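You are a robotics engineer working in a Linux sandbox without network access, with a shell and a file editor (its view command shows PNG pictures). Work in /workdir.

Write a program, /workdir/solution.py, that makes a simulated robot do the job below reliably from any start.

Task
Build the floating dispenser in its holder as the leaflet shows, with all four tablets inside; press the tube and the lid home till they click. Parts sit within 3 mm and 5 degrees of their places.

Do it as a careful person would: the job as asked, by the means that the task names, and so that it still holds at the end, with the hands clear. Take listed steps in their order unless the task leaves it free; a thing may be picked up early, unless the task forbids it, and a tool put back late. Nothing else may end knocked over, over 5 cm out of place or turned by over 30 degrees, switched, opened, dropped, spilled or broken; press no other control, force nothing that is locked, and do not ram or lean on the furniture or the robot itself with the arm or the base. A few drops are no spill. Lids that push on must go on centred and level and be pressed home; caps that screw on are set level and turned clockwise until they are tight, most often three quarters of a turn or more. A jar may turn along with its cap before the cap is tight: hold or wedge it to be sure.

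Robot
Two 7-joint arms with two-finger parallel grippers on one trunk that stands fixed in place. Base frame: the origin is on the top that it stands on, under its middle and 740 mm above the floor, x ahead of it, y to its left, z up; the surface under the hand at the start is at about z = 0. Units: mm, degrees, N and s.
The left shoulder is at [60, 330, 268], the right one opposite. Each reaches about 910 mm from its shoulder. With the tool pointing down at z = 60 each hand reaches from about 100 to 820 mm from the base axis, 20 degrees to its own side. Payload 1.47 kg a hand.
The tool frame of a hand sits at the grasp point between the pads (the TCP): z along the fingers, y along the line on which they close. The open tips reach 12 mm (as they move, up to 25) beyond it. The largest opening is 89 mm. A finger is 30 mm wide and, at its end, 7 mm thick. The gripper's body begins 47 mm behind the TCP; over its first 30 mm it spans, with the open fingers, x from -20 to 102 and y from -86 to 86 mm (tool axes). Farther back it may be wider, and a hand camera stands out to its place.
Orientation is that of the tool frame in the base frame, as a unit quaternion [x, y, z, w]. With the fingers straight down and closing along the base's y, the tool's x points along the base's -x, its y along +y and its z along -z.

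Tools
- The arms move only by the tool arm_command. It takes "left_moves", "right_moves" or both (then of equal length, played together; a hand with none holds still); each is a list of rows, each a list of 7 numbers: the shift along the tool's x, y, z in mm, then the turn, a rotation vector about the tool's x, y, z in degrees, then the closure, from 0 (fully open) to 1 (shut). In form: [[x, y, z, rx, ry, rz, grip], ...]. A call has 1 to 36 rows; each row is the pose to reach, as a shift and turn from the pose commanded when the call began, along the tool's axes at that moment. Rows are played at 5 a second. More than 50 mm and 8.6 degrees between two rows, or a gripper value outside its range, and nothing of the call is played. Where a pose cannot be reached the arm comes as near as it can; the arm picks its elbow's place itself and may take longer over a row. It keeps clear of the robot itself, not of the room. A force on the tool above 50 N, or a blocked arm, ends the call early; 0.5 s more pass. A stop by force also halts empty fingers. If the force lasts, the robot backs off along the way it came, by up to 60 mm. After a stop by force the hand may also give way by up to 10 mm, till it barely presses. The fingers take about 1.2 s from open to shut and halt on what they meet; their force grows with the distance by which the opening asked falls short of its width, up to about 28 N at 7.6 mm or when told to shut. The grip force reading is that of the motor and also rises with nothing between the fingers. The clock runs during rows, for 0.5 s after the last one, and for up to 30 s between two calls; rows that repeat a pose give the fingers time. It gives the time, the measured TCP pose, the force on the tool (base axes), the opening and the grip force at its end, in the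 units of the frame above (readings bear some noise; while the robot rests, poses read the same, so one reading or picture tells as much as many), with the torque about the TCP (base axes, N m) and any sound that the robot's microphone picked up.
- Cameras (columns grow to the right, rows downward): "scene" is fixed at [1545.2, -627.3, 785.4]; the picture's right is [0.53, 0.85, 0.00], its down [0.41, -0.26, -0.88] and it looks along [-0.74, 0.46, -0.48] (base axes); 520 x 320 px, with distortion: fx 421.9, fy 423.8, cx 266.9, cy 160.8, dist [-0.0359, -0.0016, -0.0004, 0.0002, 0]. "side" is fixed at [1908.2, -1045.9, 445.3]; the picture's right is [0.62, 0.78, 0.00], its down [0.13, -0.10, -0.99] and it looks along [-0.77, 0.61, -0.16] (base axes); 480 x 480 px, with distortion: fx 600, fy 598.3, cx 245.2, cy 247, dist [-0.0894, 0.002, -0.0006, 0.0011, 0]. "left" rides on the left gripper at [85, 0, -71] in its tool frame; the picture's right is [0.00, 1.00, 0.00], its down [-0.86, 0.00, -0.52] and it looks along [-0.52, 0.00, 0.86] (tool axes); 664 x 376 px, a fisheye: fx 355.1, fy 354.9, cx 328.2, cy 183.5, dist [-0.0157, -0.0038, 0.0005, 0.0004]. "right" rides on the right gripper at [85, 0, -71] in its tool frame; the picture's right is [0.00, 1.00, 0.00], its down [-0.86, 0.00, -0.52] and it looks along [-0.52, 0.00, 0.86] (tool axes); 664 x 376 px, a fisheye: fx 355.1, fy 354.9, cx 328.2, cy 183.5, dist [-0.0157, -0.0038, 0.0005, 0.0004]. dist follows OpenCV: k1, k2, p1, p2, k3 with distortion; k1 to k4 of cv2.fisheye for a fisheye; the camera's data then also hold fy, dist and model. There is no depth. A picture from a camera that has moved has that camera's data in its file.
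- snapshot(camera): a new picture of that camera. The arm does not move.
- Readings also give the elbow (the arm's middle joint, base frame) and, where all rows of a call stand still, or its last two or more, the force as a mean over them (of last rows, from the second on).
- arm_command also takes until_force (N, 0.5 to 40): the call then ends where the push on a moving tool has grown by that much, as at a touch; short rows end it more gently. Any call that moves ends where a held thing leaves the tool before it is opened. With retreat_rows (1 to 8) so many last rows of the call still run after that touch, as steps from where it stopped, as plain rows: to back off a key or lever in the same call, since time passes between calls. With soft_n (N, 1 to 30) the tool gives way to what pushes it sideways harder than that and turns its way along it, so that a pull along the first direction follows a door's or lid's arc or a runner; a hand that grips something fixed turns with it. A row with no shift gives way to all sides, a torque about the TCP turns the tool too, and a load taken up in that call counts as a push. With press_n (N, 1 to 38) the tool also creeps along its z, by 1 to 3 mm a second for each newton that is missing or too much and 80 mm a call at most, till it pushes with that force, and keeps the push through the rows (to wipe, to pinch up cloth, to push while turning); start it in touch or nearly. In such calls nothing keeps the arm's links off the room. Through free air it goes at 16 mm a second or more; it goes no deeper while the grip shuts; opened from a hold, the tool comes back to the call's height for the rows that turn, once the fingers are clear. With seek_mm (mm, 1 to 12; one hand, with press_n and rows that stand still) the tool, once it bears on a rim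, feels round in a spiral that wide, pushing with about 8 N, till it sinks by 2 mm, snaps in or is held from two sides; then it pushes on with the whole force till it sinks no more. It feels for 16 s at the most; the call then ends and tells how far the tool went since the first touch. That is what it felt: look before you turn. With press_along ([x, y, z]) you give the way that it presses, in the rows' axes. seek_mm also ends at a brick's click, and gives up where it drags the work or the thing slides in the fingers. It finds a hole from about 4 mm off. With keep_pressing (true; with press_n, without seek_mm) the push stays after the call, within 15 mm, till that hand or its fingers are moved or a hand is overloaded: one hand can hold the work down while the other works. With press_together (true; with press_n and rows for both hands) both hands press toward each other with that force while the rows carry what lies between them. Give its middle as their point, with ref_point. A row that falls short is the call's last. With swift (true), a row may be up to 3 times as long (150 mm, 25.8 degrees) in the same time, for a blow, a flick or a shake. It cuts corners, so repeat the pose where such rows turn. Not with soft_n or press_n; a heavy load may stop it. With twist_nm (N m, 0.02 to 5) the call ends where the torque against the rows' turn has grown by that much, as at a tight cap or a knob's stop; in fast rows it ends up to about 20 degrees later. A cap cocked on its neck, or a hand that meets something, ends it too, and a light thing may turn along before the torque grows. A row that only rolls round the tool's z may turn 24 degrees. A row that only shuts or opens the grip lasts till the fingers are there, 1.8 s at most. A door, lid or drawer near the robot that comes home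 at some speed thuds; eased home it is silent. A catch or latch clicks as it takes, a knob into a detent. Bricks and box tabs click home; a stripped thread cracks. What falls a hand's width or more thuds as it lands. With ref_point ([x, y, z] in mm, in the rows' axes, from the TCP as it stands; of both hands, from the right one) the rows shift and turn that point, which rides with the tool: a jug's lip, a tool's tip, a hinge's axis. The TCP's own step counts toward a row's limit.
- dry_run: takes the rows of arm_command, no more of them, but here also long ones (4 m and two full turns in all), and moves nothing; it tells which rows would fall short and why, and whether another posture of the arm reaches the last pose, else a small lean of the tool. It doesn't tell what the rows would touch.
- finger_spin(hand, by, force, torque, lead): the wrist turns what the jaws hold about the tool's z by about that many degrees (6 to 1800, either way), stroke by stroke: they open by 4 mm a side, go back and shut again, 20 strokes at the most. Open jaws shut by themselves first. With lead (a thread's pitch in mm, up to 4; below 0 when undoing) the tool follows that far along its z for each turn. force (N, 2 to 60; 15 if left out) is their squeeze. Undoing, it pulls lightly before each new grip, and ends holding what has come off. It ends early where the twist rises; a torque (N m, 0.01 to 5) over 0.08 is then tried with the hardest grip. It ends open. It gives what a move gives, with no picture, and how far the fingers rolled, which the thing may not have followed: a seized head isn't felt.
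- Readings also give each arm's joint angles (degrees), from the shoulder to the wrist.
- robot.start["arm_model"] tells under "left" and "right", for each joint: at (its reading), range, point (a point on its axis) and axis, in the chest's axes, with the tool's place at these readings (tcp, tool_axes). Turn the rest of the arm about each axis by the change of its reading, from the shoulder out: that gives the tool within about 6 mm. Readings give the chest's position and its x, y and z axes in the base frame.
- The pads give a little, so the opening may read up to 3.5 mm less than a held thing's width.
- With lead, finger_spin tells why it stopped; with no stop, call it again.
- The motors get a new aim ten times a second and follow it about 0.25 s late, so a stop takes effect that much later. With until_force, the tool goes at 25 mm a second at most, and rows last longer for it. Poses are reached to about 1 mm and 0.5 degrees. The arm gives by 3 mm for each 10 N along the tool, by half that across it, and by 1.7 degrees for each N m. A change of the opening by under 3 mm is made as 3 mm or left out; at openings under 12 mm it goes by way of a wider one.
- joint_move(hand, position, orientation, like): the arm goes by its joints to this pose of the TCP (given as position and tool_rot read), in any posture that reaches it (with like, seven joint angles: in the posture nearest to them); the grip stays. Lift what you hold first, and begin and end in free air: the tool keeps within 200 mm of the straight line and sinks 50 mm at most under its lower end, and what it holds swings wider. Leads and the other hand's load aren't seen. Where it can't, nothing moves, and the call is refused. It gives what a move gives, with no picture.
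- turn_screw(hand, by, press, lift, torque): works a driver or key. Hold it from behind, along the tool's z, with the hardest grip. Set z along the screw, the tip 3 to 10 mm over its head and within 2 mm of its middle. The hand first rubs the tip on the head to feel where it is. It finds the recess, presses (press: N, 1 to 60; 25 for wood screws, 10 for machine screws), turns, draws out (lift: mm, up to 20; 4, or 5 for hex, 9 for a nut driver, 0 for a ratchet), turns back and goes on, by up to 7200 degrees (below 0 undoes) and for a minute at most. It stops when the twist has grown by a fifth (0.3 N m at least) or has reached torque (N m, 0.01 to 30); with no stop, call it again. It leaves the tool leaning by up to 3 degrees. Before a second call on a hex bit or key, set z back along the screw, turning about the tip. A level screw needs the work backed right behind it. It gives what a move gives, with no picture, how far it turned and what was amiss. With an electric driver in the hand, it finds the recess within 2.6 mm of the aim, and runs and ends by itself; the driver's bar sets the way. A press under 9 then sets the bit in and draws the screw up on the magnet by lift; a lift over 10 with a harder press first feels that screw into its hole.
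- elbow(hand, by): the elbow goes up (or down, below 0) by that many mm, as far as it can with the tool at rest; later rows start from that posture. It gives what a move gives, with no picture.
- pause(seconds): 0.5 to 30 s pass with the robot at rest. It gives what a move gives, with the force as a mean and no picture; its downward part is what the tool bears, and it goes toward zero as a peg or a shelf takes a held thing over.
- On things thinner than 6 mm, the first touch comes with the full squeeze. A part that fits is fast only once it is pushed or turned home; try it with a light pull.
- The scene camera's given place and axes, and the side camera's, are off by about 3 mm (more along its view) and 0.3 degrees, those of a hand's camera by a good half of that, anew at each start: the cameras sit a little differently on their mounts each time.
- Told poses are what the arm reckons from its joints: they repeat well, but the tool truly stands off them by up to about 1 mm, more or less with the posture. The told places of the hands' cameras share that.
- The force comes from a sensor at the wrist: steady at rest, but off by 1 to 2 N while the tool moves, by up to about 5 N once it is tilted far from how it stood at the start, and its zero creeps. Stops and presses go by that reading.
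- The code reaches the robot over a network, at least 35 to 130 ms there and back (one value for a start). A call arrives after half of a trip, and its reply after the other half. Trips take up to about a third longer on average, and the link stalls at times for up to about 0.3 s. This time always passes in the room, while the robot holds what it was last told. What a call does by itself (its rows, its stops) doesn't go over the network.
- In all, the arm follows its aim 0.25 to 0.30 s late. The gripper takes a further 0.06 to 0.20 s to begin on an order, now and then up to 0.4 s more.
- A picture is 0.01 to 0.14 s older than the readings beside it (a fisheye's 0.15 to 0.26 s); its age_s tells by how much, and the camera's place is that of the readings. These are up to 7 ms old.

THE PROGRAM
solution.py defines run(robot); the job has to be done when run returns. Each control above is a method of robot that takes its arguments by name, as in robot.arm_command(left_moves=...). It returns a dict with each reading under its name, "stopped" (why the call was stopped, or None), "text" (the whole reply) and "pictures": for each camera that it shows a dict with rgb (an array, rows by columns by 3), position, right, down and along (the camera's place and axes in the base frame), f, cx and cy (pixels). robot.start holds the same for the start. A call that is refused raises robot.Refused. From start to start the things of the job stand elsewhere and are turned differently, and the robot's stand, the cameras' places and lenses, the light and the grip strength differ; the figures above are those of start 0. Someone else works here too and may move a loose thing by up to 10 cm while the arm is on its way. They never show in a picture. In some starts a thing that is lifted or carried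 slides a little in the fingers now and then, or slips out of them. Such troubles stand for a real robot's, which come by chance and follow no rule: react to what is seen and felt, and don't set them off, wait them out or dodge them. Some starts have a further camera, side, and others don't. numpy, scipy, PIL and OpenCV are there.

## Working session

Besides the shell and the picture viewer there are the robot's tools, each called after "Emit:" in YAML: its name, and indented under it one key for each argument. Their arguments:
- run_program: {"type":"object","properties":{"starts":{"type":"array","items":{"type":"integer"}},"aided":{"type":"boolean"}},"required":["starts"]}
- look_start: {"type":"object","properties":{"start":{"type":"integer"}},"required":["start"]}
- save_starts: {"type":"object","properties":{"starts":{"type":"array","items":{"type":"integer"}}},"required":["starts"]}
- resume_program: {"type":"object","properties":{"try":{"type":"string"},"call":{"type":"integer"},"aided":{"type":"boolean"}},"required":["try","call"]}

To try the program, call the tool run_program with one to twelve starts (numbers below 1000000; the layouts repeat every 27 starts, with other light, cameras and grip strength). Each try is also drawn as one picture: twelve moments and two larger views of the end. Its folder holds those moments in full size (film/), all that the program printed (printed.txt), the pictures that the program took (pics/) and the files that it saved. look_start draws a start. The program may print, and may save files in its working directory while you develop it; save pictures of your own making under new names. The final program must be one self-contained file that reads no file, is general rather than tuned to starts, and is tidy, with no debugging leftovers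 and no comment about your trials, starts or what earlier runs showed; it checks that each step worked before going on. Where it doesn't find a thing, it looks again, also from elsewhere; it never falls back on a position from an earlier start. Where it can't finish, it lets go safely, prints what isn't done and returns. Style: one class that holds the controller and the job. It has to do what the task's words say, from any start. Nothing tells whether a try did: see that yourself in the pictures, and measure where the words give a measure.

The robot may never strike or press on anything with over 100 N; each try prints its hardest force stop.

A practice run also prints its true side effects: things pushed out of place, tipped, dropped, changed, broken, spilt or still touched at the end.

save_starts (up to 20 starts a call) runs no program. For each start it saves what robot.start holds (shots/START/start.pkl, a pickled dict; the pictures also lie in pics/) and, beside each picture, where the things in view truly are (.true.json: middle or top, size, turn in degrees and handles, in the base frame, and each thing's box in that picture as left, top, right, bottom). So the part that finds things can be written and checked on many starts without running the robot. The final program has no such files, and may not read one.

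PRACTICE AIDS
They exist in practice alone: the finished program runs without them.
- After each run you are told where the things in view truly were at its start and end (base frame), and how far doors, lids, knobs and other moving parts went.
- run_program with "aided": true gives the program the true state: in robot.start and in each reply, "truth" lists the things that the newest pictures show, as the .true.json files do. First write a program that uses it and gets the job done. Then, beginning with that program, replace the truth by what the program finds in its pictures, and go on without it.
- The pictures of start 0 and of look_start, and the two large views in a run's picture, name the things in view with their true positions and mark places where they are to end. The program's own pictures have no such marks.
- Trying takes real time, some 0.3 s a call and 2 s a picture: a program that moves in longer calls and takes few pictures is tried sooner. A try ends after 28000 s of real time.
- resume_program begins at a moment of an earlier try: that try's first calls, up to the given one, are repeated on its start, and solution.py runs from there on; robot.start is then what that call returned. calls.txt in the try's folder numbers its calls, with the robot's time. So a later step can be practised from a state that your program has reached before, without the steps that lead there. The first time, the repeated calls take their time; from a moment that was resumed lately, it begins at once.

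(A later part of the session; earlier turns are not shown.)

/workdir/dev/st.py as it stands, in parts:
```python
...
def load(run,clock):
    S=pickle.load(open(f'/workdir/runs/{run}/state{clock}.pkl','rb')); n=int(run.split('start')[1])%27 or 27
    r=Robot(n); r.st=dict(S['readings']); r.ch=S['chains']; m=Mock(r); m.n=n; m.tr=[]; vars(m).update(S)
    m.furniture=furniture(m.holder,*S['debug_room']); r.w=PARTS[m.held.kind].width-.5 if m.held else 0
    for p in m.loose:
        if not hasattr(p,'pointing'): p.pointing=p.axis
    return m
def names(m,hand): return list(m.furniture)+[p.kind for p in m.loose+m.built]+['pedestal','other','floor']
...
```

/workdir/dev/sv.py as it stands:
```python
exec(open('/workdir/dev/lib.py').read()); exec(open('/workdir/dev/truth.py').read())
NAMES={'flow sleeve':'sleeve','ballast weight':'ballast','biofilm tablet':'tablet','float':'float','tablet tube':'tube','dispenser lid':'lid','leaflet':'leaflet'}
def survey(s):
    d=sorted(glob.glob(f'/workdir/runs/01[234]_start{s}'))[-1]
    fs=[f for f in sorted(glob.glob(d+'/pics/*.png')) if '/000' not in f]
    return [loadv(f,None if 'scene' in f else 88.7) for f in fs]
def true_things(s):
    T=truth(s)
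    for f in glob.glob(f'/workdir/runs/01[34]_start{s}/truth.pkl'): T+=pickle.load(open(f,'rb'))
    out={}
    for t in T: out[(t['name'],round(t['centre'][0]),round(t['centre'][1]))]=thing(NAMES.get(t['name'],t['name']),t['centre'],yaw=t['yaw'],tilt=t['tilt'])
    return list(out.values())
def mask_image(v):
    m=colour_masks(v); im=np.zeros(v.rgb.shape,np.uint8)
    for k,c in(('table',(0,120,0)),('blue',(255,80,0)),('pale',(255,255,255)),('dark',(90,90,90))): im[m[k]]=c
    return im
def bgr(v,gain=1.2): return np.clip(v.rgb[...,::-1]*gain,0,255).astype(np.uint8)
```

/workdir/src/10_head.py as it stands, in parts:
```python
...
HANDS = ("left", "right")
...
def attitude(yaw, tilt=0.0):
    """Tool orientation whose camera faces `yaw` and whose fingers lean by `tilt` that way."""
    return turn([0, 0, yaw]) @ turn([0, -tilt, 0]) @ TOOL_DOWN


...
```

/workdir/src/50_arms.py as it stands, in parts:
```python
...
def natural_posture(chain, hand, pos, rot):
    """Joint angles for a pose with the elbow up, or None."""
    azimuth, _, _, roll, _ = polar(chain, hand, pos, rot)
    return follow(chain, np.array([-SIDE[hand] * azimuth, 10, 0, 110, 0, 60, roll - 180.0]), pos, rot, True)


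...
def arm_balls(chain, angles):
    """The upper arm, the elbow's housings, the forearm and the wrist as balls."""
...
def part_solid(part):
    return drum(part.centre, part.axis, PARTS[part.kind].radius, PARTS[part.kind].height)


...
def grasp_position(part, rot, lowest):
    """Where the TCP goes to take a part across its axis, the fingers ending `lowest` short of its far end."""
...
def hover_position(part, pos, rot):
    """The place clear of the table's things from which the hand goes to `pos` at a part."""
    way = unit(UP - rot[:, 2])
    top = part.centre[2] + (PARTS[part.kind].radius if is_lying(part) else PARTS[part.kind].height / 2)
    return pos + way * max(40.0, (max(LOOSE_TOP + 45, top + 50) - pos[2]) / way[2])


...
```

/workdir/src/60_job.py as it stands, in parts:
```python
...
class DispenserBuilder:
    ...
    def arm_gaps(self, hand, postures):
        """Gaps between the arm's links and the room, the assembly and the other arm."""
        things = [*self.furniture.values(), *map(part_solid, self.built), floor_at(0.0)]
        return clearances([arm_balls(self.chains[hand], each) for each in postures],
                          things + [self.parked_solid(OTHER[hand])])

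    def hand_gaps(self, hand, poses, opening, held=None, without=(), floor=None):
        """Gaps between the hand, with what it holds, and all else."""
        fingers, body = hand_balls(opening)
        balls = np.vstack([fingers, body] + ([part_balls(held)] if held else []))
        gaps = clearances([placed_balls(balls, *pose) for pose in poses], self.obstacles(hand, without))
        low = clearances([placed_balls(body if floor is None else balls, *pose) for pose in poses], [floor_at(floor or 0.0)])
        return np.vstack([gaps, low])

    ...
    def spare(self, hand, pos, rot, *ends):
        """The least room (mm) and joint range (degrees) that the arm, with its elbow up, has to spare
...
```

```bash
cd /workdir && cat > /tmp/t.py <<'E'
exec(open('/workdir/dev/st.py').read())
for clock in (263,382,556):
    m=load('027_start135',clock); print(m.holder, m.slack, m.setbacks,[(p.kind,p.centre) for p in m.loose])
    part=min([p for p in m.loose if p.kind=='tablet'],key=lambda p:np.linalg.norm(p.centre[:2]-[673,21]))
    for lowest in (7,3):
      for yaw in range(0,180,10):
        rot=attitude(yaw); pos=grasp_position(part,rot,lowest); above=hover_position(part,pos,rot)
        line=[(p,rot) for p in np.linspace(above,pos,5)]
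        g=m.hand_gaps('left',line,60,without=[part]).min(1); g2=m.hand_gaps('left',line[-1:],36,without=[part]).min(1)
        nm=[n for n in names(m,'left')]; 
        nm=list(m.furniture)+[p.kind for p in m.loose+m.built if p is not part]+['pedestal','other','floor']
        if max(g.min(),g2.min())>-2: print(clock,lowest,yaw,nm[g.argmin()],g.min().round(1),nm[g2.argmin()],g2.min().round(1), [round(m.spare(h,pos,attitude(yaw+d),above),1) for h in HANDS for d in (0,180)])
E
python /tmp/t.py
```

```text
[599.4 -21.4  -0. ] 0.0 0 [('tablet', array([737.9,  -2.8,   8. ])), ('tablet', array([674. ,  20.2,   8. ])), ('lid', array([ 686.5, -121.6,    8.5])), ('float', array([325.8, 188.1,  19. ]))]
263 7 170 plate -1.1 plate 1.0 [np.float64(-0.7), np.float64(-0.7), np.float64(-1.0), np.float64(-1.0)]
263 3 170 plate -1.1 plate 1.0 [np.float64(-2.2), np.float64(-2.3), np.float64(-2.5), np.float64(-2.5)]
[599.4 -21.4  -0. ] 0.0 0 [('tablet', array([673. ,  21.7,   8. ])), ('lid', array([ 685.7, -117.8,    8.5])), ('float', array([325.8, 188.1,  19. ]))]
382 7 170 plate -2.1 plate -0.0 [np.float64(-0.9), np.float64(-0.9), np.float64(-1.1), np.float64(-1.1)]
382 3 170 plate -2.1 plate -0.0 [np.float64(-2.4), np.float64(-2.4), np.float64(-2.7), np.float64(-2.6)]
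[599.4 -21.4  -0. ] 30.0 12 [('lid', array([ 685.7, -118.6,    8.5])), ('float', array([327.3, 188.6,  19. ]))]Traceback (most recent call last):
  File "/tmp/t.py", line 4, in <module>
    part=min([p for p in m.loose if p.kind=='tablet'],key=lambda p:np.linalg.norm(p.centre[:2]-[673,21]))
ValueError: min() iterable argument is empty
```

```bash
cd /workdir && cat > /tmp/t.py <<'E'
exec(open('/workdir/dev/st.py').read())
for clock in (263,382):
    m=load('027_start135',clock); print(m.holder, m.slack, m.setbacks,[(p.kind,p.centre) for p in m.loose])
    part=min([p for p in m.loose if p.kind=='tablet'],key=lambda p:np.linalg.norm(p.centre[:2]-[673,21]))
    nm=list(m.furniture)+[p.kind for p in m.loose+m.built if p is not part]+['pedestal','other','floor']
    for tilt in (0,-14,-28,14):
      for yaw in (160,170,175,180,185,190,200,0):
        lowest=7 if tilt==0 else 3
        rot=attitude(yaw,tilt); pos=grasp_position(part,rot,lowest); above=hover_position(part,pos,rot)
        line=[(p,rot) for p in np.linspace(above,pos,5)]
        g=m.hand_gaps('left',line,60,without=[part]).min(1); g2=m.hand_gaps('left',line[-1:],36,without=[part]).min(1)
        out=[]
        for h in HANDS:
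            P=natural_posture(m.chains[h],h,pos,rot)
            if P is None: out.append(None); continue
            a=m.arm_gaps(h,[P])[:,0]; out.append((P[3].round(),P[5].round(),P[6].round(),(list(m.furniture)+[p.kind for p in m.built]+['floor','other'])[a.argmin()],a.min().round(1)))
        print(clock,tilt,yaw,nm[g.argmin()],g.min().round(1),nm[g2.argmin()],g2.min().round(1), [None if o is None else ' '.join(map(str,o)) for o in out])
E
python /tmp/t.py
```

```text
[599.4 -21.4  -0. ] 0.0 0 [('tablet', array([737.9,  -2.8,   8. ])), ('tablet', array([674. ,  20.2,   8. ])), ('lid', array([ 686.5, -121.6,    8.5])), ('float', array([325.8, 188.1,  19. ]))]
263 0 160 plate -4.1 plate -2.2 ['62.0 60.0 7.0 tube 8.3', '50.0 66.0 50.0 tube 8.0']
263 0 170 plate -1.1 plate 1.0 ['62.0 60.0 17.0 tube 8.3', '50.0 66.0 40.0 tube 8.0']
263 0 175 plate 1.7 plate 2.7 ['62.0 60.0 22.0 tube 8.3', '50.0 66.0 35.0 tube 8.0']
263 0 180 plate 4.5 plate 4.5 ['62.0 60.0 27.0 tube 8.3', '50.0 66.0 30.0 tube 8.0']
263 0 185 plate 7.5 plate 3.2 ['62.0 60.0 32.0 tube 8.3', '50.0 66.0 25.0 tube 8.0']
263 0 190 tube 10.2 plate 2.0 ['62.0 60.0 37.0 tube 8.3', '50.0 66.0 20.0 tube 8.0']
263 0 200 tube 10.2 plate -0.9 ['62.0 60.0 47.0 tube 8.3', '50.0 66.0 10.0 tube 8.0']
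263 0 0 tube -19.8 tube -19.8 ['62.0 60.0 -153.0 tube 8.3', '50.0 66.0 -150.0 tube 8.0']
263 -14 160 tube -17.1 tube -14.3 ['86.0 33.0 10.0 tube -10.8', '70.0 47.0 62.0 tube -10.9']
263 -14 170 tube -17.6 tube -13.8 ['86.0 34.0 23.0 tube -16.3', '74.0 43.0 51.0 tube -16.6']
263 -14 175 tube -17.1 tube -14.9 ['85.0 35.0 30.0 tube -18.7', '75.0 42.0 45.0 tube -19.0']
263 -14 180 tube -17.1 tube -17.1 ['84.0 36.0 37.0 tube -20.9', '76.0 40.0 39.0 tube -21.1']
263 -14 185 tube -19.1 tube -19.1 ['83.0 38.0 43.0 tube -22.8', '77.0 39.0 33.0 tube -23.0']
263 -14 190 tube -20.7 tube -20.7 ['82.0 39.0 49.0 tube -24.4', '78.0 38.0 27.0 tube -24.5']
263 -14 200 tube -23.0 tube -23.0 ['79.0 43.0 60.0 tube -26.5', '79.0 36.0 13.0 tube -26.5']
263 -14 0 tube -18.7 tube -18.7 [None, None]
263 -28 160 tube -30.5 tube -24.4 ['100.0 9.0 23.0 tube -14.9', '80.0 38.0 83.0 tube -14.9']
263 -28 170 tube -34.1 tube -29.5 ['98.0 14.0 47.0 tube -27.1', '85.0 31.0 74.0 tube -27.1']
263 -28 175 tube -37.1 tube -30.8 ['97.0 17.0 56.0 tube -33.1', '87.0 27.0 69.0 tube -33.2']
263 -28 180 tube -38.9 tube -32.9 ['95.0 20.0 63.0 tube -38.8', '89.0 24.0 63.0 tube -39.0']
263 -28 185 tube -39.4 tube -38.2 ['94.0 23.0 69.0 tube -43.9', '91.0 20.0 56.0 tube -44.0']
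263 -28 190 tube -43.2 tube -43.2 ['92.0 27.0 74.0 tube -46.7', '92.0 17.0 49.0 tube -46.8']
263 -28 200 tube -51.4 tube -51.4 ['88.0 34.0 83.0 tube -46.8', '94.0 12.0 28.0 tube -46.8']
263 -28 0 tube -3.5 tube -3.5 [None, None]
263 14 160 plate -2.0 plate -4.5 [None, None]
263 14 170 plate -2.0 plate -1.5 [None, None]
263 14 175 plate 0.0 plate 0.2 [None, None]
263 14 180 plate 2.9 plate 2.1 [None, None]
263 14 185 plate 5.9 plate 3.0 [None, None]
263 14 190 plate 8.9 plate 1.5 [None, None]
263 14 200 plate 9.9 plate -1.7 [None, None]
263 14 0 tube -17.1 tube -17.1 ['84.0 36.0 -143.0 tube -20.9', '76.0 40.0 -141.0 tube -21.1']
[599.4 -21.4  -0. ] 0.0 0 [('tablet', array([673. ,  21.7,   8. ])), ('lid', array([ 685.7, -117.8,    8.5])), ('float', array([325.8, 188.1,  19. ]))]
382 0 160 plate -4.1 plate -3.2 ['63.0 60.0 7.0 tube 8.1', '50.0 66.0 50.0 tube 7.9']
382 0 170 plate -2.1 plate -0.0 ['63.0 60.0 17.0 tube 8.1', '50.0 66.0 40.0 tube 7.9']
382 0 175 plate 0.7 plate 1.7 ['63.0 60.0 22.0 tube 8.1', '50.0 66.0 35.0 tube 7.9']
382 0 180 plate 3.5 plate 3.5 ['63.0 60.0 27.0 tube 8.1', '50.0 66.0 30.0 tube 7.9']
382 0 185 plate 6.5 plate 4.7 ['63.0 60.0 32.0 tube 8.1', '50.0 66.0 25.0 tube 7.9']
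382 0 190 plate 9.5 plate 3.5 ['63.0 60.0 37.0 tube 8.1', '50.0 66.0 20.0 tube 7.9']
382 0 200 tube 10.0 plate 0.6 ['63.0 60.0 47.0 tube 8.1', '50.0 66.0 10.0 tube 7.9']
382 0 0 tube -17.7 tube -17.7 ['63.0 60.0 -153.0 tube 8.1', '50.0 66.0 -150.0 tube 7.9']
382 -14 160 tube -17.0 tube -14.4 ['87.0 33.0 9.0 tube -10.1', '70.0 47.0 62.0 tube -10.2']
382 -14 170 tube -17.8 tube -14.2 ['86.0 34.0 23.0 tube -15.7', '74.0 43.0 51.0 tube -15.9']
382 -14 175 tube -17.4 tube -14.4 ['85.0 35.0 30.0 tube -18.2', '75.0 42.0 45.0 tube -18.4']
382 -14 180 tube -16.6 tube -16.6 ['85.0 36.0 36.0 tube -20.4', '76.0 40.0 39.0 tube -20.6']
382 -14 185 tube -18.7 tube -18.7 ['84.0 37.0 43.0 tube -22.4', '77.0 39.0 33.0 tube -22.5']
382 -14 190 tube -20.4 tube -20.4 ['83.0 39.0 49.0 tube -24.1', '78.0 38.0 27.0 tube -24.2']
382 -14 200 tube -22.9 tube -22.9 ['80.0 42.0 60.0 tube -26.4', '79.0 36.0 13.0 tube -26.4']
382 -14 0 tube -17.5 tube -17.5 [None, None]
382 -28 160 tube -30.6 tube -23.6 ['101.0 9.0 23.0 tube -13.2', '80.0 38.0 83.0 tube -13.3']
382 -28 170 tube -33.2 tube -29.0 ['99.0 13.0 47.0 tube -25.4', '85.0 31.0 74.0 tube -25.5']
382 -28 175 tube -36.5 tube -30.7 ['97.0 16.0 56.0 tube -31.5', '87.0 27.0 69.0 tube -31.5']
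382 -28 180 tube -38.7 tube -31.4 ['96.0 19.0 63.0 tube -37.2', '89.0 24.0 63.0 tube -37.4']
382 -28 185 tube -39.6 tube -36.8 ['94.0 23.0 69.0 tube -42.6', '91.0 20.0 57.0 tube -42.8']
382 -28 190 tube -41.9 tube -41.9 ['93.0 26.0 74.0 tube -46.3', '92.0 17.0 49.0 tube -46.4']
382 -28 200 tube -50.6 tube -50.6 ['89.0 34.0 83.0 tube -46.8', '94.0 12.0 28.0 tube -46.8']
382 -28 0 tube -3.3 tube -3.3 [None, None]
382 14 160 plate -2.0 plate -5.3 [None, None]
382 14 170 plate -2.0 plate -2.5 [None, None]
382 14 175 plate -1.0 plate -0.8 [None, None]
382 14 180 plate 1.9 plate 1.0 [None, None]
382 14 185 plate 4.9 plate 3.0 [None, None]
382 14 190 plate 7.9 plate 3.0 [None, None]
382 14 200 plate 11.3 plate -0.2 [None, None]
382 14 0 tube -16.6 tube -16.6 ['85.0 36.0 -144.0 tube -20.4', '76.0 40.0 -141.0 tube -20.6']
```

```bash
cd /workdir && ls start0/pics shots 2>/dev/null | head -50; python - <<'E'
import json,glob
for f in sorted(glob.glob('/workdir/shots/0/pics/*scene*.true.json'))[:1]:
    for t in json.load(open(f)) if isinstance(json.load(open(f)),list) else json.load(open(f)).get('things',[]): print(t)
E
head -40 runs/027_start135/log.txt | cut -c1-200
```

```text
shots:
0
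1
10
11
12
13
14
15
16
17
18
19
2
20
21
22
23
24
25
26
27
28
29
3
30
31
32
33
34
35
36
37
38
39
4
5
6
7
8
9

start0/pics:
000_left.json
000_left.png
000_right.json
000_right.png
000_scene.json
000_scene.png
000_side.json
{'name': 'flow sleeve', 'centre': [680.0, -201.0, 29.0], 'size': [52.0, 52.0, 58.0], 'yaw': -107.0, 'tilt': 0, 'foot_top_z': [0.0, 58.0], 'box': [226, 217, 245, 244]}
{'name': 'ballast weight', 'centre': [333.0, -98.0, 7.0], 'size': [34.0, 34.0, 13.0], 'yaw': -118.0, 'tilt': 0, 'foot_top_z': [0.0, 13.0], 'box': [211, 171, 220, 178]}
{'name': 'biofilm tablet', 'centre': [618.0, 93.0, 8.0], 'size': [36.0, 36.0, 16.0], 'yaw': 31.0, 'tilt': 0, 'foot_top_z': [0.0, 16.0], 'box': [300, 191, 312, 201]}
{'name': 'biofilm tablet', 'centre': [737.0, -1.0, 8.0], 'size': [36.0, 36.0, 16.0], 'yaw': -122.0, 'tilt': 0, 'foot_top_z': [0.0, 16.0], 'box': [298, 218, 310, 229]}
{'name': 'biofilm tablet', 'centre': [437.0, -14.0, 8.0], 'size': [36.0, 36.0, 16.0], 'yaw': 80.0, 'tilt': 0, 'foot_top_z': [0.0, 16.0], 'box': [246, 176, 256, 185]}
{'name': 'biofilm tablet', 'centre': [673.0, 22.0, 8.0], 'size': [36.0, 36.0, 16.0], 'yaw': -109.0, 'tilt': 0, 'foot_top_z': [0.0, 16.0], 'box': [292, 206, 304, 216]}
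{'name': 'float', 'centre': [327.0, 191.0, 19.0], 'size': [137.0, 137.0, 38.0], 'yaw': 103.0, 'tilt': 0, 'foot_top_z': [0.0, 38.0], 'box': [264, 144, 300, 162]}
{'name': 'tablet tube', 'centre': [497.0, -150.0, 27.0], 'size': [56.0, 56.0, 125.0], 'yaw': -79.0, 'tilt': 85, 'foot_top_z': [-6.0, 61.0], 'box': [204, 181, 242, 210]}
{'name': 'dispenser lid', 'centre': [686.0, -118.0, 9.0], 'size': [53.0, 53.0, 17.0], 'yaw': -25.0, 'tilt': 0, 'foot_top_z': [0.0, 17.0], 'box': [253, 220, 271, 235]}
{'name': 'leaflet', 'centre': [797.0, 259.0, 133.0], 'size': [420.0, 193.0, 265.0], 'yaw': -3.0, 'tilt': 0, 'foot_top_z': [0.0, 265.0], 'box': [318, 107, 466, 259]}
   7.5 s  holder at [595. -25.], 9 parts in sight
  35.2  . calibrated left [599.76 -20.91  -0.14] [ 0.8  -0.3   0.23 -0.09 -0.12 -0.05] 3
  55.2  . calibrated right [599.42 -21.44  -0.04] [ 0.51 -0.26 -2.4  -0.04 -0.03 -0.01] 3
  57.7  . locate sleeve [ 680.07 -204.2    29.  ] [ 0.2  -0.13  0.  ] 0.0 0.0 0.81 0.84 True [] 0.0 10
  63.6  . grip sleeve 51.3 27.3 [0.33 0.2  0.49]
  64.8  . held sleeve [-1.99  0.13 29.53] [-1.82  0.13 -0.27] -0.55 0.67 51.3 11
  66.8  . held sleeve [-2.12  0.45 30.28] [-0.14  0.32  0.75] -0.27 0.67 51.3 12
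  72.5  . down sleeve [ 0.83  0.24 -0.39] [-0.3 -0.1  1.3] True
  77.0  . inspect right sleeve [599.93 -21.4   41.19] 0.99 sleeve 1 13 True
  77.0 s  the sleeve is in
  79.4  . locate tablet [332.78 -99.     6.5 ] [-2.11  0.86 -1.5 ] 0.0 0.0 0.67 0.96 True [0.15 0.13] 0.0 14
  86.5  . grip ballast 33.2 27.8 [-0.48  0.1  -0.42]
  88.1  . held ballast [ 0.38  0.52 22.37] [-0.19  0.52  0.37] 0.41 0.94 33.2 15
  90.5  . held ballast [ 0.56  0.45 21.93] [ 0.18 -0.07 -0.45] 0.7 0.9 33.2 16
  95.3  . down ballast [-0.21  0.27 -0.52] [-0.4 -0.5  0.8] True
 100.3  . inspect right sleeve [600.18 -21.4   40.83] 0.99 ballast 2 17 True
 100.3 s  the ballast is in
 103.4  . locate tube [ 496.46 -151.2    27.3 ] [-0.65  0.59  0.  ] 85.0 85.0 0.82 0.95 True [] 0.21 18
 108.6  . locate tube [ 496.64 -150.77   27.3 ] [-0.35  0.33  0.  ] 85.0 85.0 0.89 0.96 True [] 0.4 19
 115.4  . grip tube 44.4 27.0 [ 0.48 -0.43  0.08]
 116.8  . held tube [27.16  0.26 28.42] [ 0.11  0.26 -0.41] 54.32 0.82 44.4 20
 122.5  . held tube [27.54  0.64 27.78] [ 0.38  0.38 -0.64] 53.83 0.67 44.4 21
 127.2  . put tube True [1.04 0.28 1.07] 0.0
 135.1  . locate tube [ 451.12 -175.15   62.5 ] [-0.51  0.82  0.  ] 0.0 0.0 0.68 0.95 True [0. 0.] 1.0 22
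 142.5  . grip tube 44.4 27.0 [-0.62  0.55  0.01]
 144.1  . held tube [ 0.26  0.25 37.91] [-0.58  0.25  1.01] 0.43 0.56 44.4 23
 146.2  . held tube [ 1.23  0.47 36.78] [ 0.98  0.22 -1.13] -0.03 0.64 44.4 24
 154.4  . down tube [ 0.51 -0.18  0.42] [-0.2 -0.2  0.9] True
 156.0  . press 16 [601.3 -20.7 129.8] [-3.4 -3.  14.8] False
 157.6  . heard : snap
 157.6  . press 22 [601.9 -20.2 128.2] [-5.1 -4.4 20.1] True
 159.2  . eased [599.9 -21.  128.6] [1.7 0.1 2.3] True
 164.0  . inspect right tube [598.83 -21.1   92.85] 0.72 tube 3 25 True
 164.0 s  the tube is in
 167.7  . locate tablet [436.76 -15.57   8.  ] [-0.37  0.41  0.  ] 0.0 0.0 0.79 0.96 True [0.48 0.47] 0.0 26
 174.9  . grip tablet 0.0 22.8 [-0.16 -0.53 -0.26]
 178.3 s  setback: the fingers closed to 0.0 mm, which is no tablet
 181.4 s  setback: the tablet is not where or as it was seen
 194.2  . inspect left tube [598.92 -21.18  92.49] 0.78 tube 3 28 True
 196.9  . locate tablet [482.26  64.05   8.  ] [-0.44  0.33  0.  ] 0.0 0.0 0.81 0.96 True [0.46 0.48] 0.0 29
```

```bash
cd /workdir && cat > /tmp/t.py <<'E'
exec(open('/workdir/dev/st.py').read())
m=load('027_start135',382)
part=min([p for p in m.loose if p.kind=='tablet'],key=lambda p:np.linalg.norm(p.centre[:2]-[673,21]))
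rot=attitude(185); pos=grasp_position(part,rot,7)
P=natural_posture(m.chains['left'],'left',pos,rot)
B=arm_balls(m.chains['left'],P); tube=[p for p in m.built if p.kind=='tube'][0]
print(np.column_stack([(B[:,:3]-pos)@rot,B[:,3],part_solid(tube)(B[:,:3])-B[:,3]]))
E
python /tmp/t.py; cat dev/mock.py dev/mockall.sh dev/mock3.py
```

```text
[[-536.9 -331.6 -259.7   75.   502.2]
 [-490.1 -302.8 -282.6   75.   455.8]
 [-443.3 -273.9 -305.5   75.   412.2]
 [-396.6 -245.  -328.4   75.   372.3]
 [-349.8 -216.2 -351.4   75.   337.2]
 [-292.8 -180.9 -330.5   85.   261.5]
 [-235.8 -145.7 -309.5   80.   202.9]
 [-178.7 -110.4 -288.6   70.   153.1]
 [-121.7  -75.2 -267.7   60.   110.8]
 [ -64.6  -40.  -246.8   60.    72.3]
 [-320.9 -262.9 -351.4   50.   374.3]
 [-373.5 -177.9 -351.4   50.   357.1]
 [ -43.6  -74.  -246.8   50.   100.8]
 [ -85.7   -5.9 -246.8   50.    73.5]
 [  -0.    -0.  -149.8   55.     8.1]]
# offline planner check: kinematics + true places, no vision
import os; os.chdir('/tmp')
exec(open('/workdir/dev/sv.py').read())
ROOMS=pickle.load(open('/workdir/dev/rooms.pkl','rb'))
class Robot:
    class Refused(Exception): pass
    def __init__(s,n):
        s.start=start(n%27); s.st=dict(s.start); s.ch={h:arm_chain(s.start['arm_model'][h],s.start) for h in HANDS}; s.rows=0; s.calls=0; s.jm=0
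    def reply(s,h,pos,rot,q):
        s.st=dict(s.st); s.st.update({h+'_position':pos.tolist(),h+'_tool_rot':Rotation.from_matrix(rot).as_quat().tolist(),h+'_joint angles':q.tolist(),'stopped':None,'text':''}); s.calls+=1; return s.st
    def arm_command(s,**k):
        h='left' if 'left_moves' in k else 'right'; p=np.array(s.st[h+'_position']); R=Rotation.from_quat(s.st[h+'_tool_rot']).as_matrix(); q=np.array(s.st[h+'_joint angles'],float); last=np.zeros(7)
        for r in np.array(k[h+'_moves']):
            assert np.linalg.norm(r[:3]-last[:3])<=50 and np.linalg.norm(turn_between(turn(last[3:6]),turn(r[3:6])))<=8.6,(r,last)
            last=r; P,Q=p+R@r[:3],R@turn(r[3:6]); q2=follow(s.ch[h],q,P,Q)
            if q2 is None: print('   UNREACH',h,P,q)
            else: q=q2
            s.st['clock']+=.2
        s.st['clock']+=.6; s.st[h+'_gripper_width']=89*(1-r[6]) if r[6]<1 else s.w
        st=s.reply(h,P,Q,q)
        if 'press_n' in k: st['text']='heard: snap'
        return st
    def joint_move(s,hand,position,orientation,like):
        s.jm+=1; s.st['clock']+=2
        return s.reply(hand,np.array(position),Rotation.from_quat(orientation).as_matrix(),np.array(like))
class Mock(DispenserBuilder):
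    def survey(s):
        H,L,W=ROOMS[s.n]; s.holder=H; s.furniture=furniture(H,L,W)
        f=f'/tmp/table{s.n}.npy'
        if not os.path.exists(f): np.save(f,cv2.convexHull(GROUND[ground_maps(survey(s.n)[:4])['table']>0].astype(np.float32)))
        s.table=np.load(f)
        for h in HANDS:
            p,R=np.array([250,190*SIDE[h],375.]),attitude(0,-31); s.joint_move(h,p,R,natural_posture(s.chains[h],h,p,R))
        for t in true_things(s.n):
            if t.kind in PARTS and all(np.linalg.norm(t.centre-o.centre)>15 for o in s.loose):
                p=resting(LOOKS_LIKE.get(t.kind,t.kind),t.centre,t.yaw+180 if t.kind=='tube' else None); p.tints=[float(t.kind=='tablet')]; p.match=1; s.loose.append(p)
        for h in HANDS: s.choose_parking(h)
        for h in HANDS: s.park(h)
    def rearrangement(s,part):
        s.gone=[part]; return super().rearrangement(part)
    def look(s,h): return None
    def locate(s,h,part): return part
    def measure_held(s,h): return True
    def search(s,k): assert s.candidates(k),k
    def take(s,h,part,rot,lowest,kind):
        s.robot.w=PARTS[kind].width-.5; y,t=yaw_and_tilt(rot); s.tr.append(f'{kind[:3]}{h[0].upper()}'+(f'{t:+.0f}' if abs(t)>1 else '')); super().take(h,part,rot,lowest,kind)
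    def feel(s,h,pos,force,rot=None):
        if force==6: return super().feel(h,pos,force)
        super().feel(h,pos+UP*(12 if force==4 else 6),force); return True
    def route(s,hand,pos,rot):
        r=super().route(hand,pos,rot)
        if r is None and traceback.extract_stack()[-2].name=='travel':
            chain,angles=s.chains[hand],s.angles(hand); b,e=polar(chain,hand,*s.pose(hand)),polar(chain,hand,pos,rot)
            print(' FAIL',hand,s.held and s.held.kind,b.round(),e.round(),angles.round(),natural_posture(chain,hand,pos,rot).round(),[f.name for f in traceback.extract_stack()][-4:-2])
        return r
import traceback
def fit_holder_and_mount(v,h): return h,np.zeros(6)
def fit_edges(v,p,*a): return thing(p.kind,p.centre,p.axis,support=1)
def is_seated(v,p): return True
def stack_height(v,p): return 0
def tints(v,p): return []
Mock.pics=0
if __name__=='__main__':
  for n in [int(a) for a in sys.argv[1:]] or range(1,28):
    r=Robot(n); m=Mock(r); m.n=n; m.tr=[]; t=time.time()
    try: m.run()
    except AssertionError as e: print('ASSERT',e,[(p.kind,p.centre.round()) for p in m.gone])
    print(n,f'{time.time()-t:.0f}s clock {r.st["clock"]:.0f} calls {r.calls} jm {r.jm}',*m.tr,flush=True)
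cd /workdir; (python dev/mock.py $(seq 1 13) > /tmp/m1.txt 2>&1 &  python dev/mock.py $(seq 14 27) > /tmp/m2.txt 2>&1; wait); cat /tmp/m1.txt /tmp/m2.txt | grep -v '^Done' | cut -c1-230
# mock3.py layout index x y [heading]: the next part stands at a given place
import sys; ARGS=sys.argv[1:]
__name__='x'; exec(open('/workdir/dev/mock.py').read())
def scene(n,idx,x,y,h=None):
    r=Robot(n); m=Mock(r); m.n=n; m.tr=[]; m.survey(); m.calibrated=set(HANDS); m.sockets={h:m.holder[:2] for h in HANDS}
    kind=BUILD_ORDER[idx]
    for k in BUILD_ORDER[:idx]:
        c=m.candidates(k); p=c[0]; m.loose=[x for x in m.loose if x is not p]; m.built.append(m.seat('left',k))
    p=m.candidates(kind)[0]
    if kind=='tablet': m.loose=[x for x in m.loose if x is p or x.kind!='tablet']
    q=resting(p.kind,[x,y],h); p.centre,p.axis=q.centre,q.axis
    return m,p
def play(m):
    for attempt in range(8):
        try: m.advance(); break
        except Setback as e:
            print('  setback',e,m.tr); m.setbacks+=1; m.slack=min(m.slack+10*isinstance(e,Cramped),30)
    print(m.tr)
if ARGS and ARGS[0].isdigit():
    m,p=scene(int(ARGS[0]),int(ARGS[1]),*map(float,ARGS[2:])); play(m)
```

```bash
cd /workdir && cat dev/rl.py; cat src/30_vision.py; grep -n "ballast\|sleeve" runs/027_start143/log.txt | head -20 | cut -c1-200; sed -n 58,72p runs/027_start143/calls.txt | cut -c1-300
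```

```text
# run-log helpers
import os,re; os.chdir('/tmp')
exec(open('/workdir/dev/sv.py').read())
def runview(run,i):
    L=open(f'/workdir/runs/{run}/pics.txt').read().splitlines()[i].split()
    return loadv([f for f in sorted(glob.glob(f'/workdir/runs/{run}/pics/*.png')) if '/000' not in f][i],float(L[2]),np.array(L[3:],float))
def vec(s): return np.array(s.split(),float)
def inspects(pattern):
    for d in sorted(glob.glob(f'/workdir/runs/{pattern}')):
        run=os.path.basename(d)
        if not os.path.exists(d+'/log.txt'): continue
        for l in open(d+'/log.txt'):
            m=re.search(r'inspect (\w+) (\w+) \[(.*?)\] (\S+) (\w+) (\d+) (\d+)',l)
            if m: yield run,int(m[7]),int(m[6]),vec(m[3])
def crop(v,c,half,scale=3,gain=1.5):
    u=project(v,c); M=np.array([[scale,0,scale*(half-u[0])],[0,scale,scale*(half-u[1])]])
    return cv2.warpAffine(np.clip(v.rgb[...,::-1]*gain,0,255).astype(np.uint8),M,(int(2*half*scale),)*2,flags=cv2.INTER_CUBIC)
# ------------------------------------------------------------------------------------------
# Cameras
# ------------------------------------------------------------------------------------------
def make_view(picture, opening=None):
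    """A picture with its camera. For a hand camera, `opening` is that of the fingers."""
    left, _, right = np.linalg.svd(np.array([picture["right"], picture["down"], picture["along"]], float))
    view = SimpleNamespace(
        rgb=np.asarray(picture["rgb"])[..., :3].astype(np.float32), pos=np.array(picture["position"], float),
        rot=left @ right, focal=np.array([picture["f"], picture.get("fy", picture["f"])], float),
        middle=np.array([picture["cx"], picture["cy"]], float), fisheye=picture.get("model") == "fisheye",
        dist=np.array(picture.get("dist", [0.0] * 5), float), opening=opening, masks=None)
    view.smooth = cv2.GaussianBlur(view.rgb, (0, 0), 0.7)
    if opening is not None:
        sin, cos = np.sin(np.radians(CAMERA_PITCH)), np.cos(np.radians(CAMERA_PITCH))
        view.tool_rot = view.rot.T @ np.array([[0, 1, 0], [-cos, 0, -sin], [-sin, 0, cos]])
        view.tool_pos = view.pos - view.tool_rot @ CAMERA_PLACE
    return view


def remounted(view, mount):
    """The view with its camera shifted and turned by `mount` (six numbers, camera axes)."""
    return SimpleNamespace(**{**vars(view), "pos": view.pos + mount[:3] @ view.rot, "rot": turn(mount[3:]) @ view.rot})


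def distortion(view, value):
    square, k = value * value, view.dist
    if view.fisheye:
        return 1 + square * (k[0] + square * (k[1] + square * (k[2] + square * k[3])))
    return 1 + square * (k[0] + square * k[1])


def project(view, points):
    """Pixels of points; those far off the camera's axis land well outside the picture."""
    local = (np.asarray(points, float) - view.pos) @ view.rot.T
    across = np.hypot(local[..., 0], local[..., 1]) + 1e-9
    angle = np.arctan2(across, local[..., 2])
    spread = np.minimum(angle, 1.5) if view.fisheye else np.tan(np.minimum(angle, 1.0))
    return local[..., :2] * (spread * distortion(view, spread) / across)[..., None] * view.focal + view.middle


def sight_lines(view, pixels):
    offset = (np.asarray(pixels, float) - view.middle) / view.focal
    radius = np.hypot(offset[..., 0], offset[..., 1]) + 1e-9
    spread = radius
    for _ in range(5):
        spread = radius / distortion(view, spread)
    angle = spread if view.fisheye else np.arctan(spread)
    return np.concatenate([offset * (np.sin(angle) / radius)[..., None], np.cos(angle)[..., None]], -1) @ view.rot


def at_height(view, pixels, height):
    """Where the sight lines of pixels meet a level plane."""
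    lines = sight_lines(view, pixels)
    return view.pos + lines * ((height - view.pos[2]) / np.minimum(lines[..., 2], -1e-3))[..., None]


def in_picture(view, pixels, margin=0.0):
    size = np.array(view.rgb.shape[1::-1]) - 1
    return ((pixels >= margin) & (pixels <= size - margin)).all(-1)


def sample(image, pixels):
    """Values of an image at a two-dimensional array of pixels."""
    pixels = pixels.astype(np.float32)
    return cv2.remap(image, pixels[..., 0], pixels[..., 1], cv2.INTER_LINEAR)


def finger_boxes(opening):
    """The fingers and their links as boxes (low corner, high corner) in the tool frame."""
    tip, half = tip_reach(opening), opening / 2
    one = [((-15, half, tip - 20), (15, half + 7, tip)),
           ((-15, half, tip - 52), (15, half + 14, tip - 18)),
           ((-15, half + 2, tip - 75), (15, half + 30, tip - 40))]
    return np.array(one + [((low[0], -high[1], low[2]), (high[0], -low[1], high[2])) for low, high in one], float)


def behind_fingers(view, points, margin=0.0):
    """Which points the fingers hide from the hand's camera."""
    if view.opening is None:
        return np.zeros(len(points), bool)
    eye = (view.pos - view.tool_pos) @ view.tool_rot
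    lines = (points - view.pos) @ view.tool_rot + 1e-9
    boxes = finger_boxes(view.opening) + np.array([-margin, margin])[:, None]
    cuts = (boxes[:, :, None, :] - eye) / lines
    enter, leave = cuts.min(1).max(-1), cuts.max(1).min(-1)
    return ((enter < leave) & (enter > 0) & (enter < 1)).any(0)


def colour_masks(view):
    """Sorts the pixels into table, blue, pale and dark by how they differ from the table's green."""
    if view.masks is None:
        logs = np.log(cv2.GaussianBlur(view.rgb, (0, 0), 1.3) + 4)
        green = 2 * logs[..., 1] - logs[..., 0] - logs[..., 2]
        blue = logs[..., 2] - logs[..., 1]
        light = np.log(view.smooth.mean(-1) + 4)
        usable = (blue < 0.05) & (light > 3.5)
        likely = usable & (green > np.percentile(green[usable], 85) - 0.1)
        strength = np.median(green[likely])
        green, blue, light = green - strength, blue - np.median(blue[likely]), light - np.median(light[likely])
        is_blue = (blue > 0.33) & (logs[..., 2] - logs[..., 0] > 0.3)
        is_table = (green > -0.4 * strength) & (light < 0.38) & ~is_blue
        rest = ~is_table & ~is_blue
        free = np.ones(light.shape, bool)
        if view.opening is not None:
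            grid = np.stack(np.meshgrid(np.arange(0, light.shape[1], 4), np.arange(0, light.shape[0], 4)), -1)
            hidden = behind_fingers(view, view.pos + 500 * sight_lines(view, grid).reshape(-1, 3), 0.8)
            free = ~np.kron(hidden.reshape(grid.shape[:2]), np.ones((4, 4), bool))[:light.shape[0], :light.shape[1]]
        view.masks = dict(table=is_table & free, blue=is_blue & free, pale=rest & (light > -0.05) & free,
                          dark=rest & (light <= -0.05) & free, free=free, green=1 + green / strength, light=light)
    return view.masks


# ------------------------------------------------------------------------------------------
# Measuring a part by its edges
# ------------------------------------------------------------------------------------------
def moved(part, twist):
    """The part shifted and turned about its middle by six numbers."""
    return thing(part.kind, part.centre + twist[:3], turn(twist[3:]) @ part.axis)


def edge_profiles(view, part, shape, twists, reach):
    """Edge strength across each visible edge of a part, and how far each twist shifts that edge."""
    points, tangents = visible_edges(shape, part.centre, part.axis, view.pos)
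    pixels = project(view, points)
    keep = in_picture(view, pixels, 3) & ~behind_fingers(view, points, 0.3)
    points, tangents, pixels = points[keep], tangents[keep], pixels[keep]
    offsets = np.arange(-reach, reach + 0.01, 0.5)
    if not len(points):
        return np.zeros((0, len(offsets))), np.zeros((0, len(twists)))
    along = unit(project(view, points + 0.1 * tangents) - pixels)
    normal = along[:, ::-1] * [1, -1]
    line = pixels[:, None] + normal[:, None] * offsets[:, None]
    colours = sum(sample(view.smooth, line + step * along[:, None]) for step in (-1.5, 0, 1.5)) / 3
    strength = np.linalg.norm(np.gradient(colours, 0.5, axis=1), axis=-1) * in_picture(view, line, 1)
    motions = twists[:, None, :3] + np.cross(np.radians(twists[:, None, 3:]), points - part.centre)
    shifts = ((project(view, points + 0.01 * motions) - pixels) * normal).sum(-1).T / 0.01
    return ndimage.gaussian_filter1d(strength, 0.8, axis=1), shifts


def fit_edges(views, part, twists, search=0, shape=None):
    """Fits a part's pose to the edges in some views. Each row of `twists` is one way in which it
    may be off, scaled to the expected size of that error; the first `search` of them are tried on
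    a grid before the fine fit. The result's `support` is the share of its edges that was found."""
    shape, twists = shape or PARTS[part.kind], np.array(twists, float)
    amounts = np.zeros(len(twists))

    def profiles(reach):
        found = [edge_profiles(view, moved(part, amounts @ twists), shape, twists, reach) for view in views]
        return np.vstack([each[0] for each in found]), np.vstack([each[1] for each in found])

    for span in (2.0, 0.6) if search else ():
        strength, shifts = profiles(30)
        strength = ndimage.gaussian_filter1d(strength / (strength + 8), span, axis=1)
        grid = np.stack(np.meshgrid(*[np.linspace(-span, span, 21 if search > 2 else 41)] * search), -1)
        grid = grid.reshape(-1, search)
        columns = np.clip(np.round(grid @ shifts[:, :search].T * 2).astype(int) + 60, 0, 120)
        amounts[:search] += grid[strength[np.arange(len(strength)), columns].sum(1).argmax()]
    support = 0.0
    for reach in (3.0, 2.0, 2.0, 2.0):
        strength, shifts = profiles(reach)
        if len(strength) < 12:
            break
        rows, peak = np.arange(len(strength)), strength.argmax(1)
        inner = np.clip(peak, 1, strength.shape[1] - 2)
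        before, top, after = (strength[rows, inner + step] for step in (-1, 0, 1))
        offset = (inner + np.clip((before - after) / (2 * (before - 2 * top + after) - 1e-6), -1, 1)) / 2 - reach
        weight = (peak == inner) * np.clip((top - 1.5) / 5, 0, 1)
        step = np.zeros(len(twists))
        for _ in range(4):
            error = offset - shifts @ step
            robust = weight / (1 + (error / 0.6) ** 2) ** 2 if step.any() else weight
            step = np.linalg.solve((shifts.T * robust) @ shifts + np.eye(len(twists)),
                                   (shifts.T * robust) @ offset - amounts)
        amounts += step
        support = np.mean((weight > 0.2) & (abs(offset - shifts @ step) < 1.0))
    result = moved(part, amounts @ twists)
    result.support = support
    return result


def twists_along(rot, *errors):
    """Rows for fit_edges from pairs (index of the shift or turn along the axes `rot`, its size)."""
    rows = np.zeros((len(errors), 6))
    for row, (index, size) in zip(rows, errors):
        row[index // 3 * 3:index // 3 * 3 + 3] = size * rot[:, index % 3]
    return rows


4:  64.9  . locate sleeve [277.23 208.38  29.  ] [ 0.06 -0.16  0.  ] 0.0 0.0 0.88 0.75 True [] 0.0 10
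5:  71.0  . grip sleeve 51.5 26.9 [-0.13  0.32  0.69]
6:  72.2  . held sleeve [ 0.87  0.13 29.68] [ 0.92  0.13 -0.32] -0.62 0.6 51.5 11
7:  74.2  . held sleeve [ 0.5   0.08 29.99] [-0.37 -0.05  0.3 ] -0.45 0.64 51.5 12
8:  81.9  . down sleeve [ 0.67  0.67 -0.18] [-0.2 -0.4  0.6] True
9:  87.0  . inspect right sleeve [330.83  49.77  41.27] 0.97 sleeve 1 13 True
10:  87.0 s  the sleeve is in
12:  96.1  . grip ballast 33.1 27.6 [-0.09 -0.21 -0.12]
13:  97.8  . held ballast [-0.18  0.36 22.81] [-0.42  0.36  0.51] 0.22 0.97 33.1 15
14:  99.5  . held ballast [ 0.46 -0.03 22.73] [ 0.64 -0.4  -0.09] 0.34 0.95 33.1 16
15: 103.3  . down ballast [0.03 0.42 0.28] [-0.8 -0.5  0.8] True
16: 108.4  . inspect right sleeve [330.56  49.12  41.42] 0.94 ballast 2 17 False
17: 111.1  . inspect right sleeve [330.71  48.85  41.02] 0.93 ballast 2 18 False
18: 116.9  . inspect right sleeve [330.91  49.05  41.07] 1.0 ballast 2 19 False
19: 116.9 s  setback: the ballast is not seen in its place
20: 239.5 s  setback: no ballast is on the table
21: 250.6  . inspect left sleeve [329.95  49.48  40.75] 0.82 ballast 2 38 False
22: 257.1  . inspect left sleeve [330.18  49.58  40.76] 0.9 ballast 2 39 False
23: 259.9  . inspect left sleeve [330.15  49.47  40.86] 0.94 ballast 2 40 False
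24: 259.9 s  setback: the ballast is not seen in its place
58 97.8 s snapshot
59 99.5 s arm_command
60 99.6 s snapshot
61 100.8 s arm_command
62 101.8 s arm_command
63 103.3 s arm_command
64 104.3 s arm_command
65 105.7 s arm_command
66 107.0 s arm_command
67 108.4 s arm_command
68 108.5 s snapshot
69 110.2 s arm_command
70 111.1 s joint_move
71 111.2 s snapshot
72 112.3 s joint_move
```

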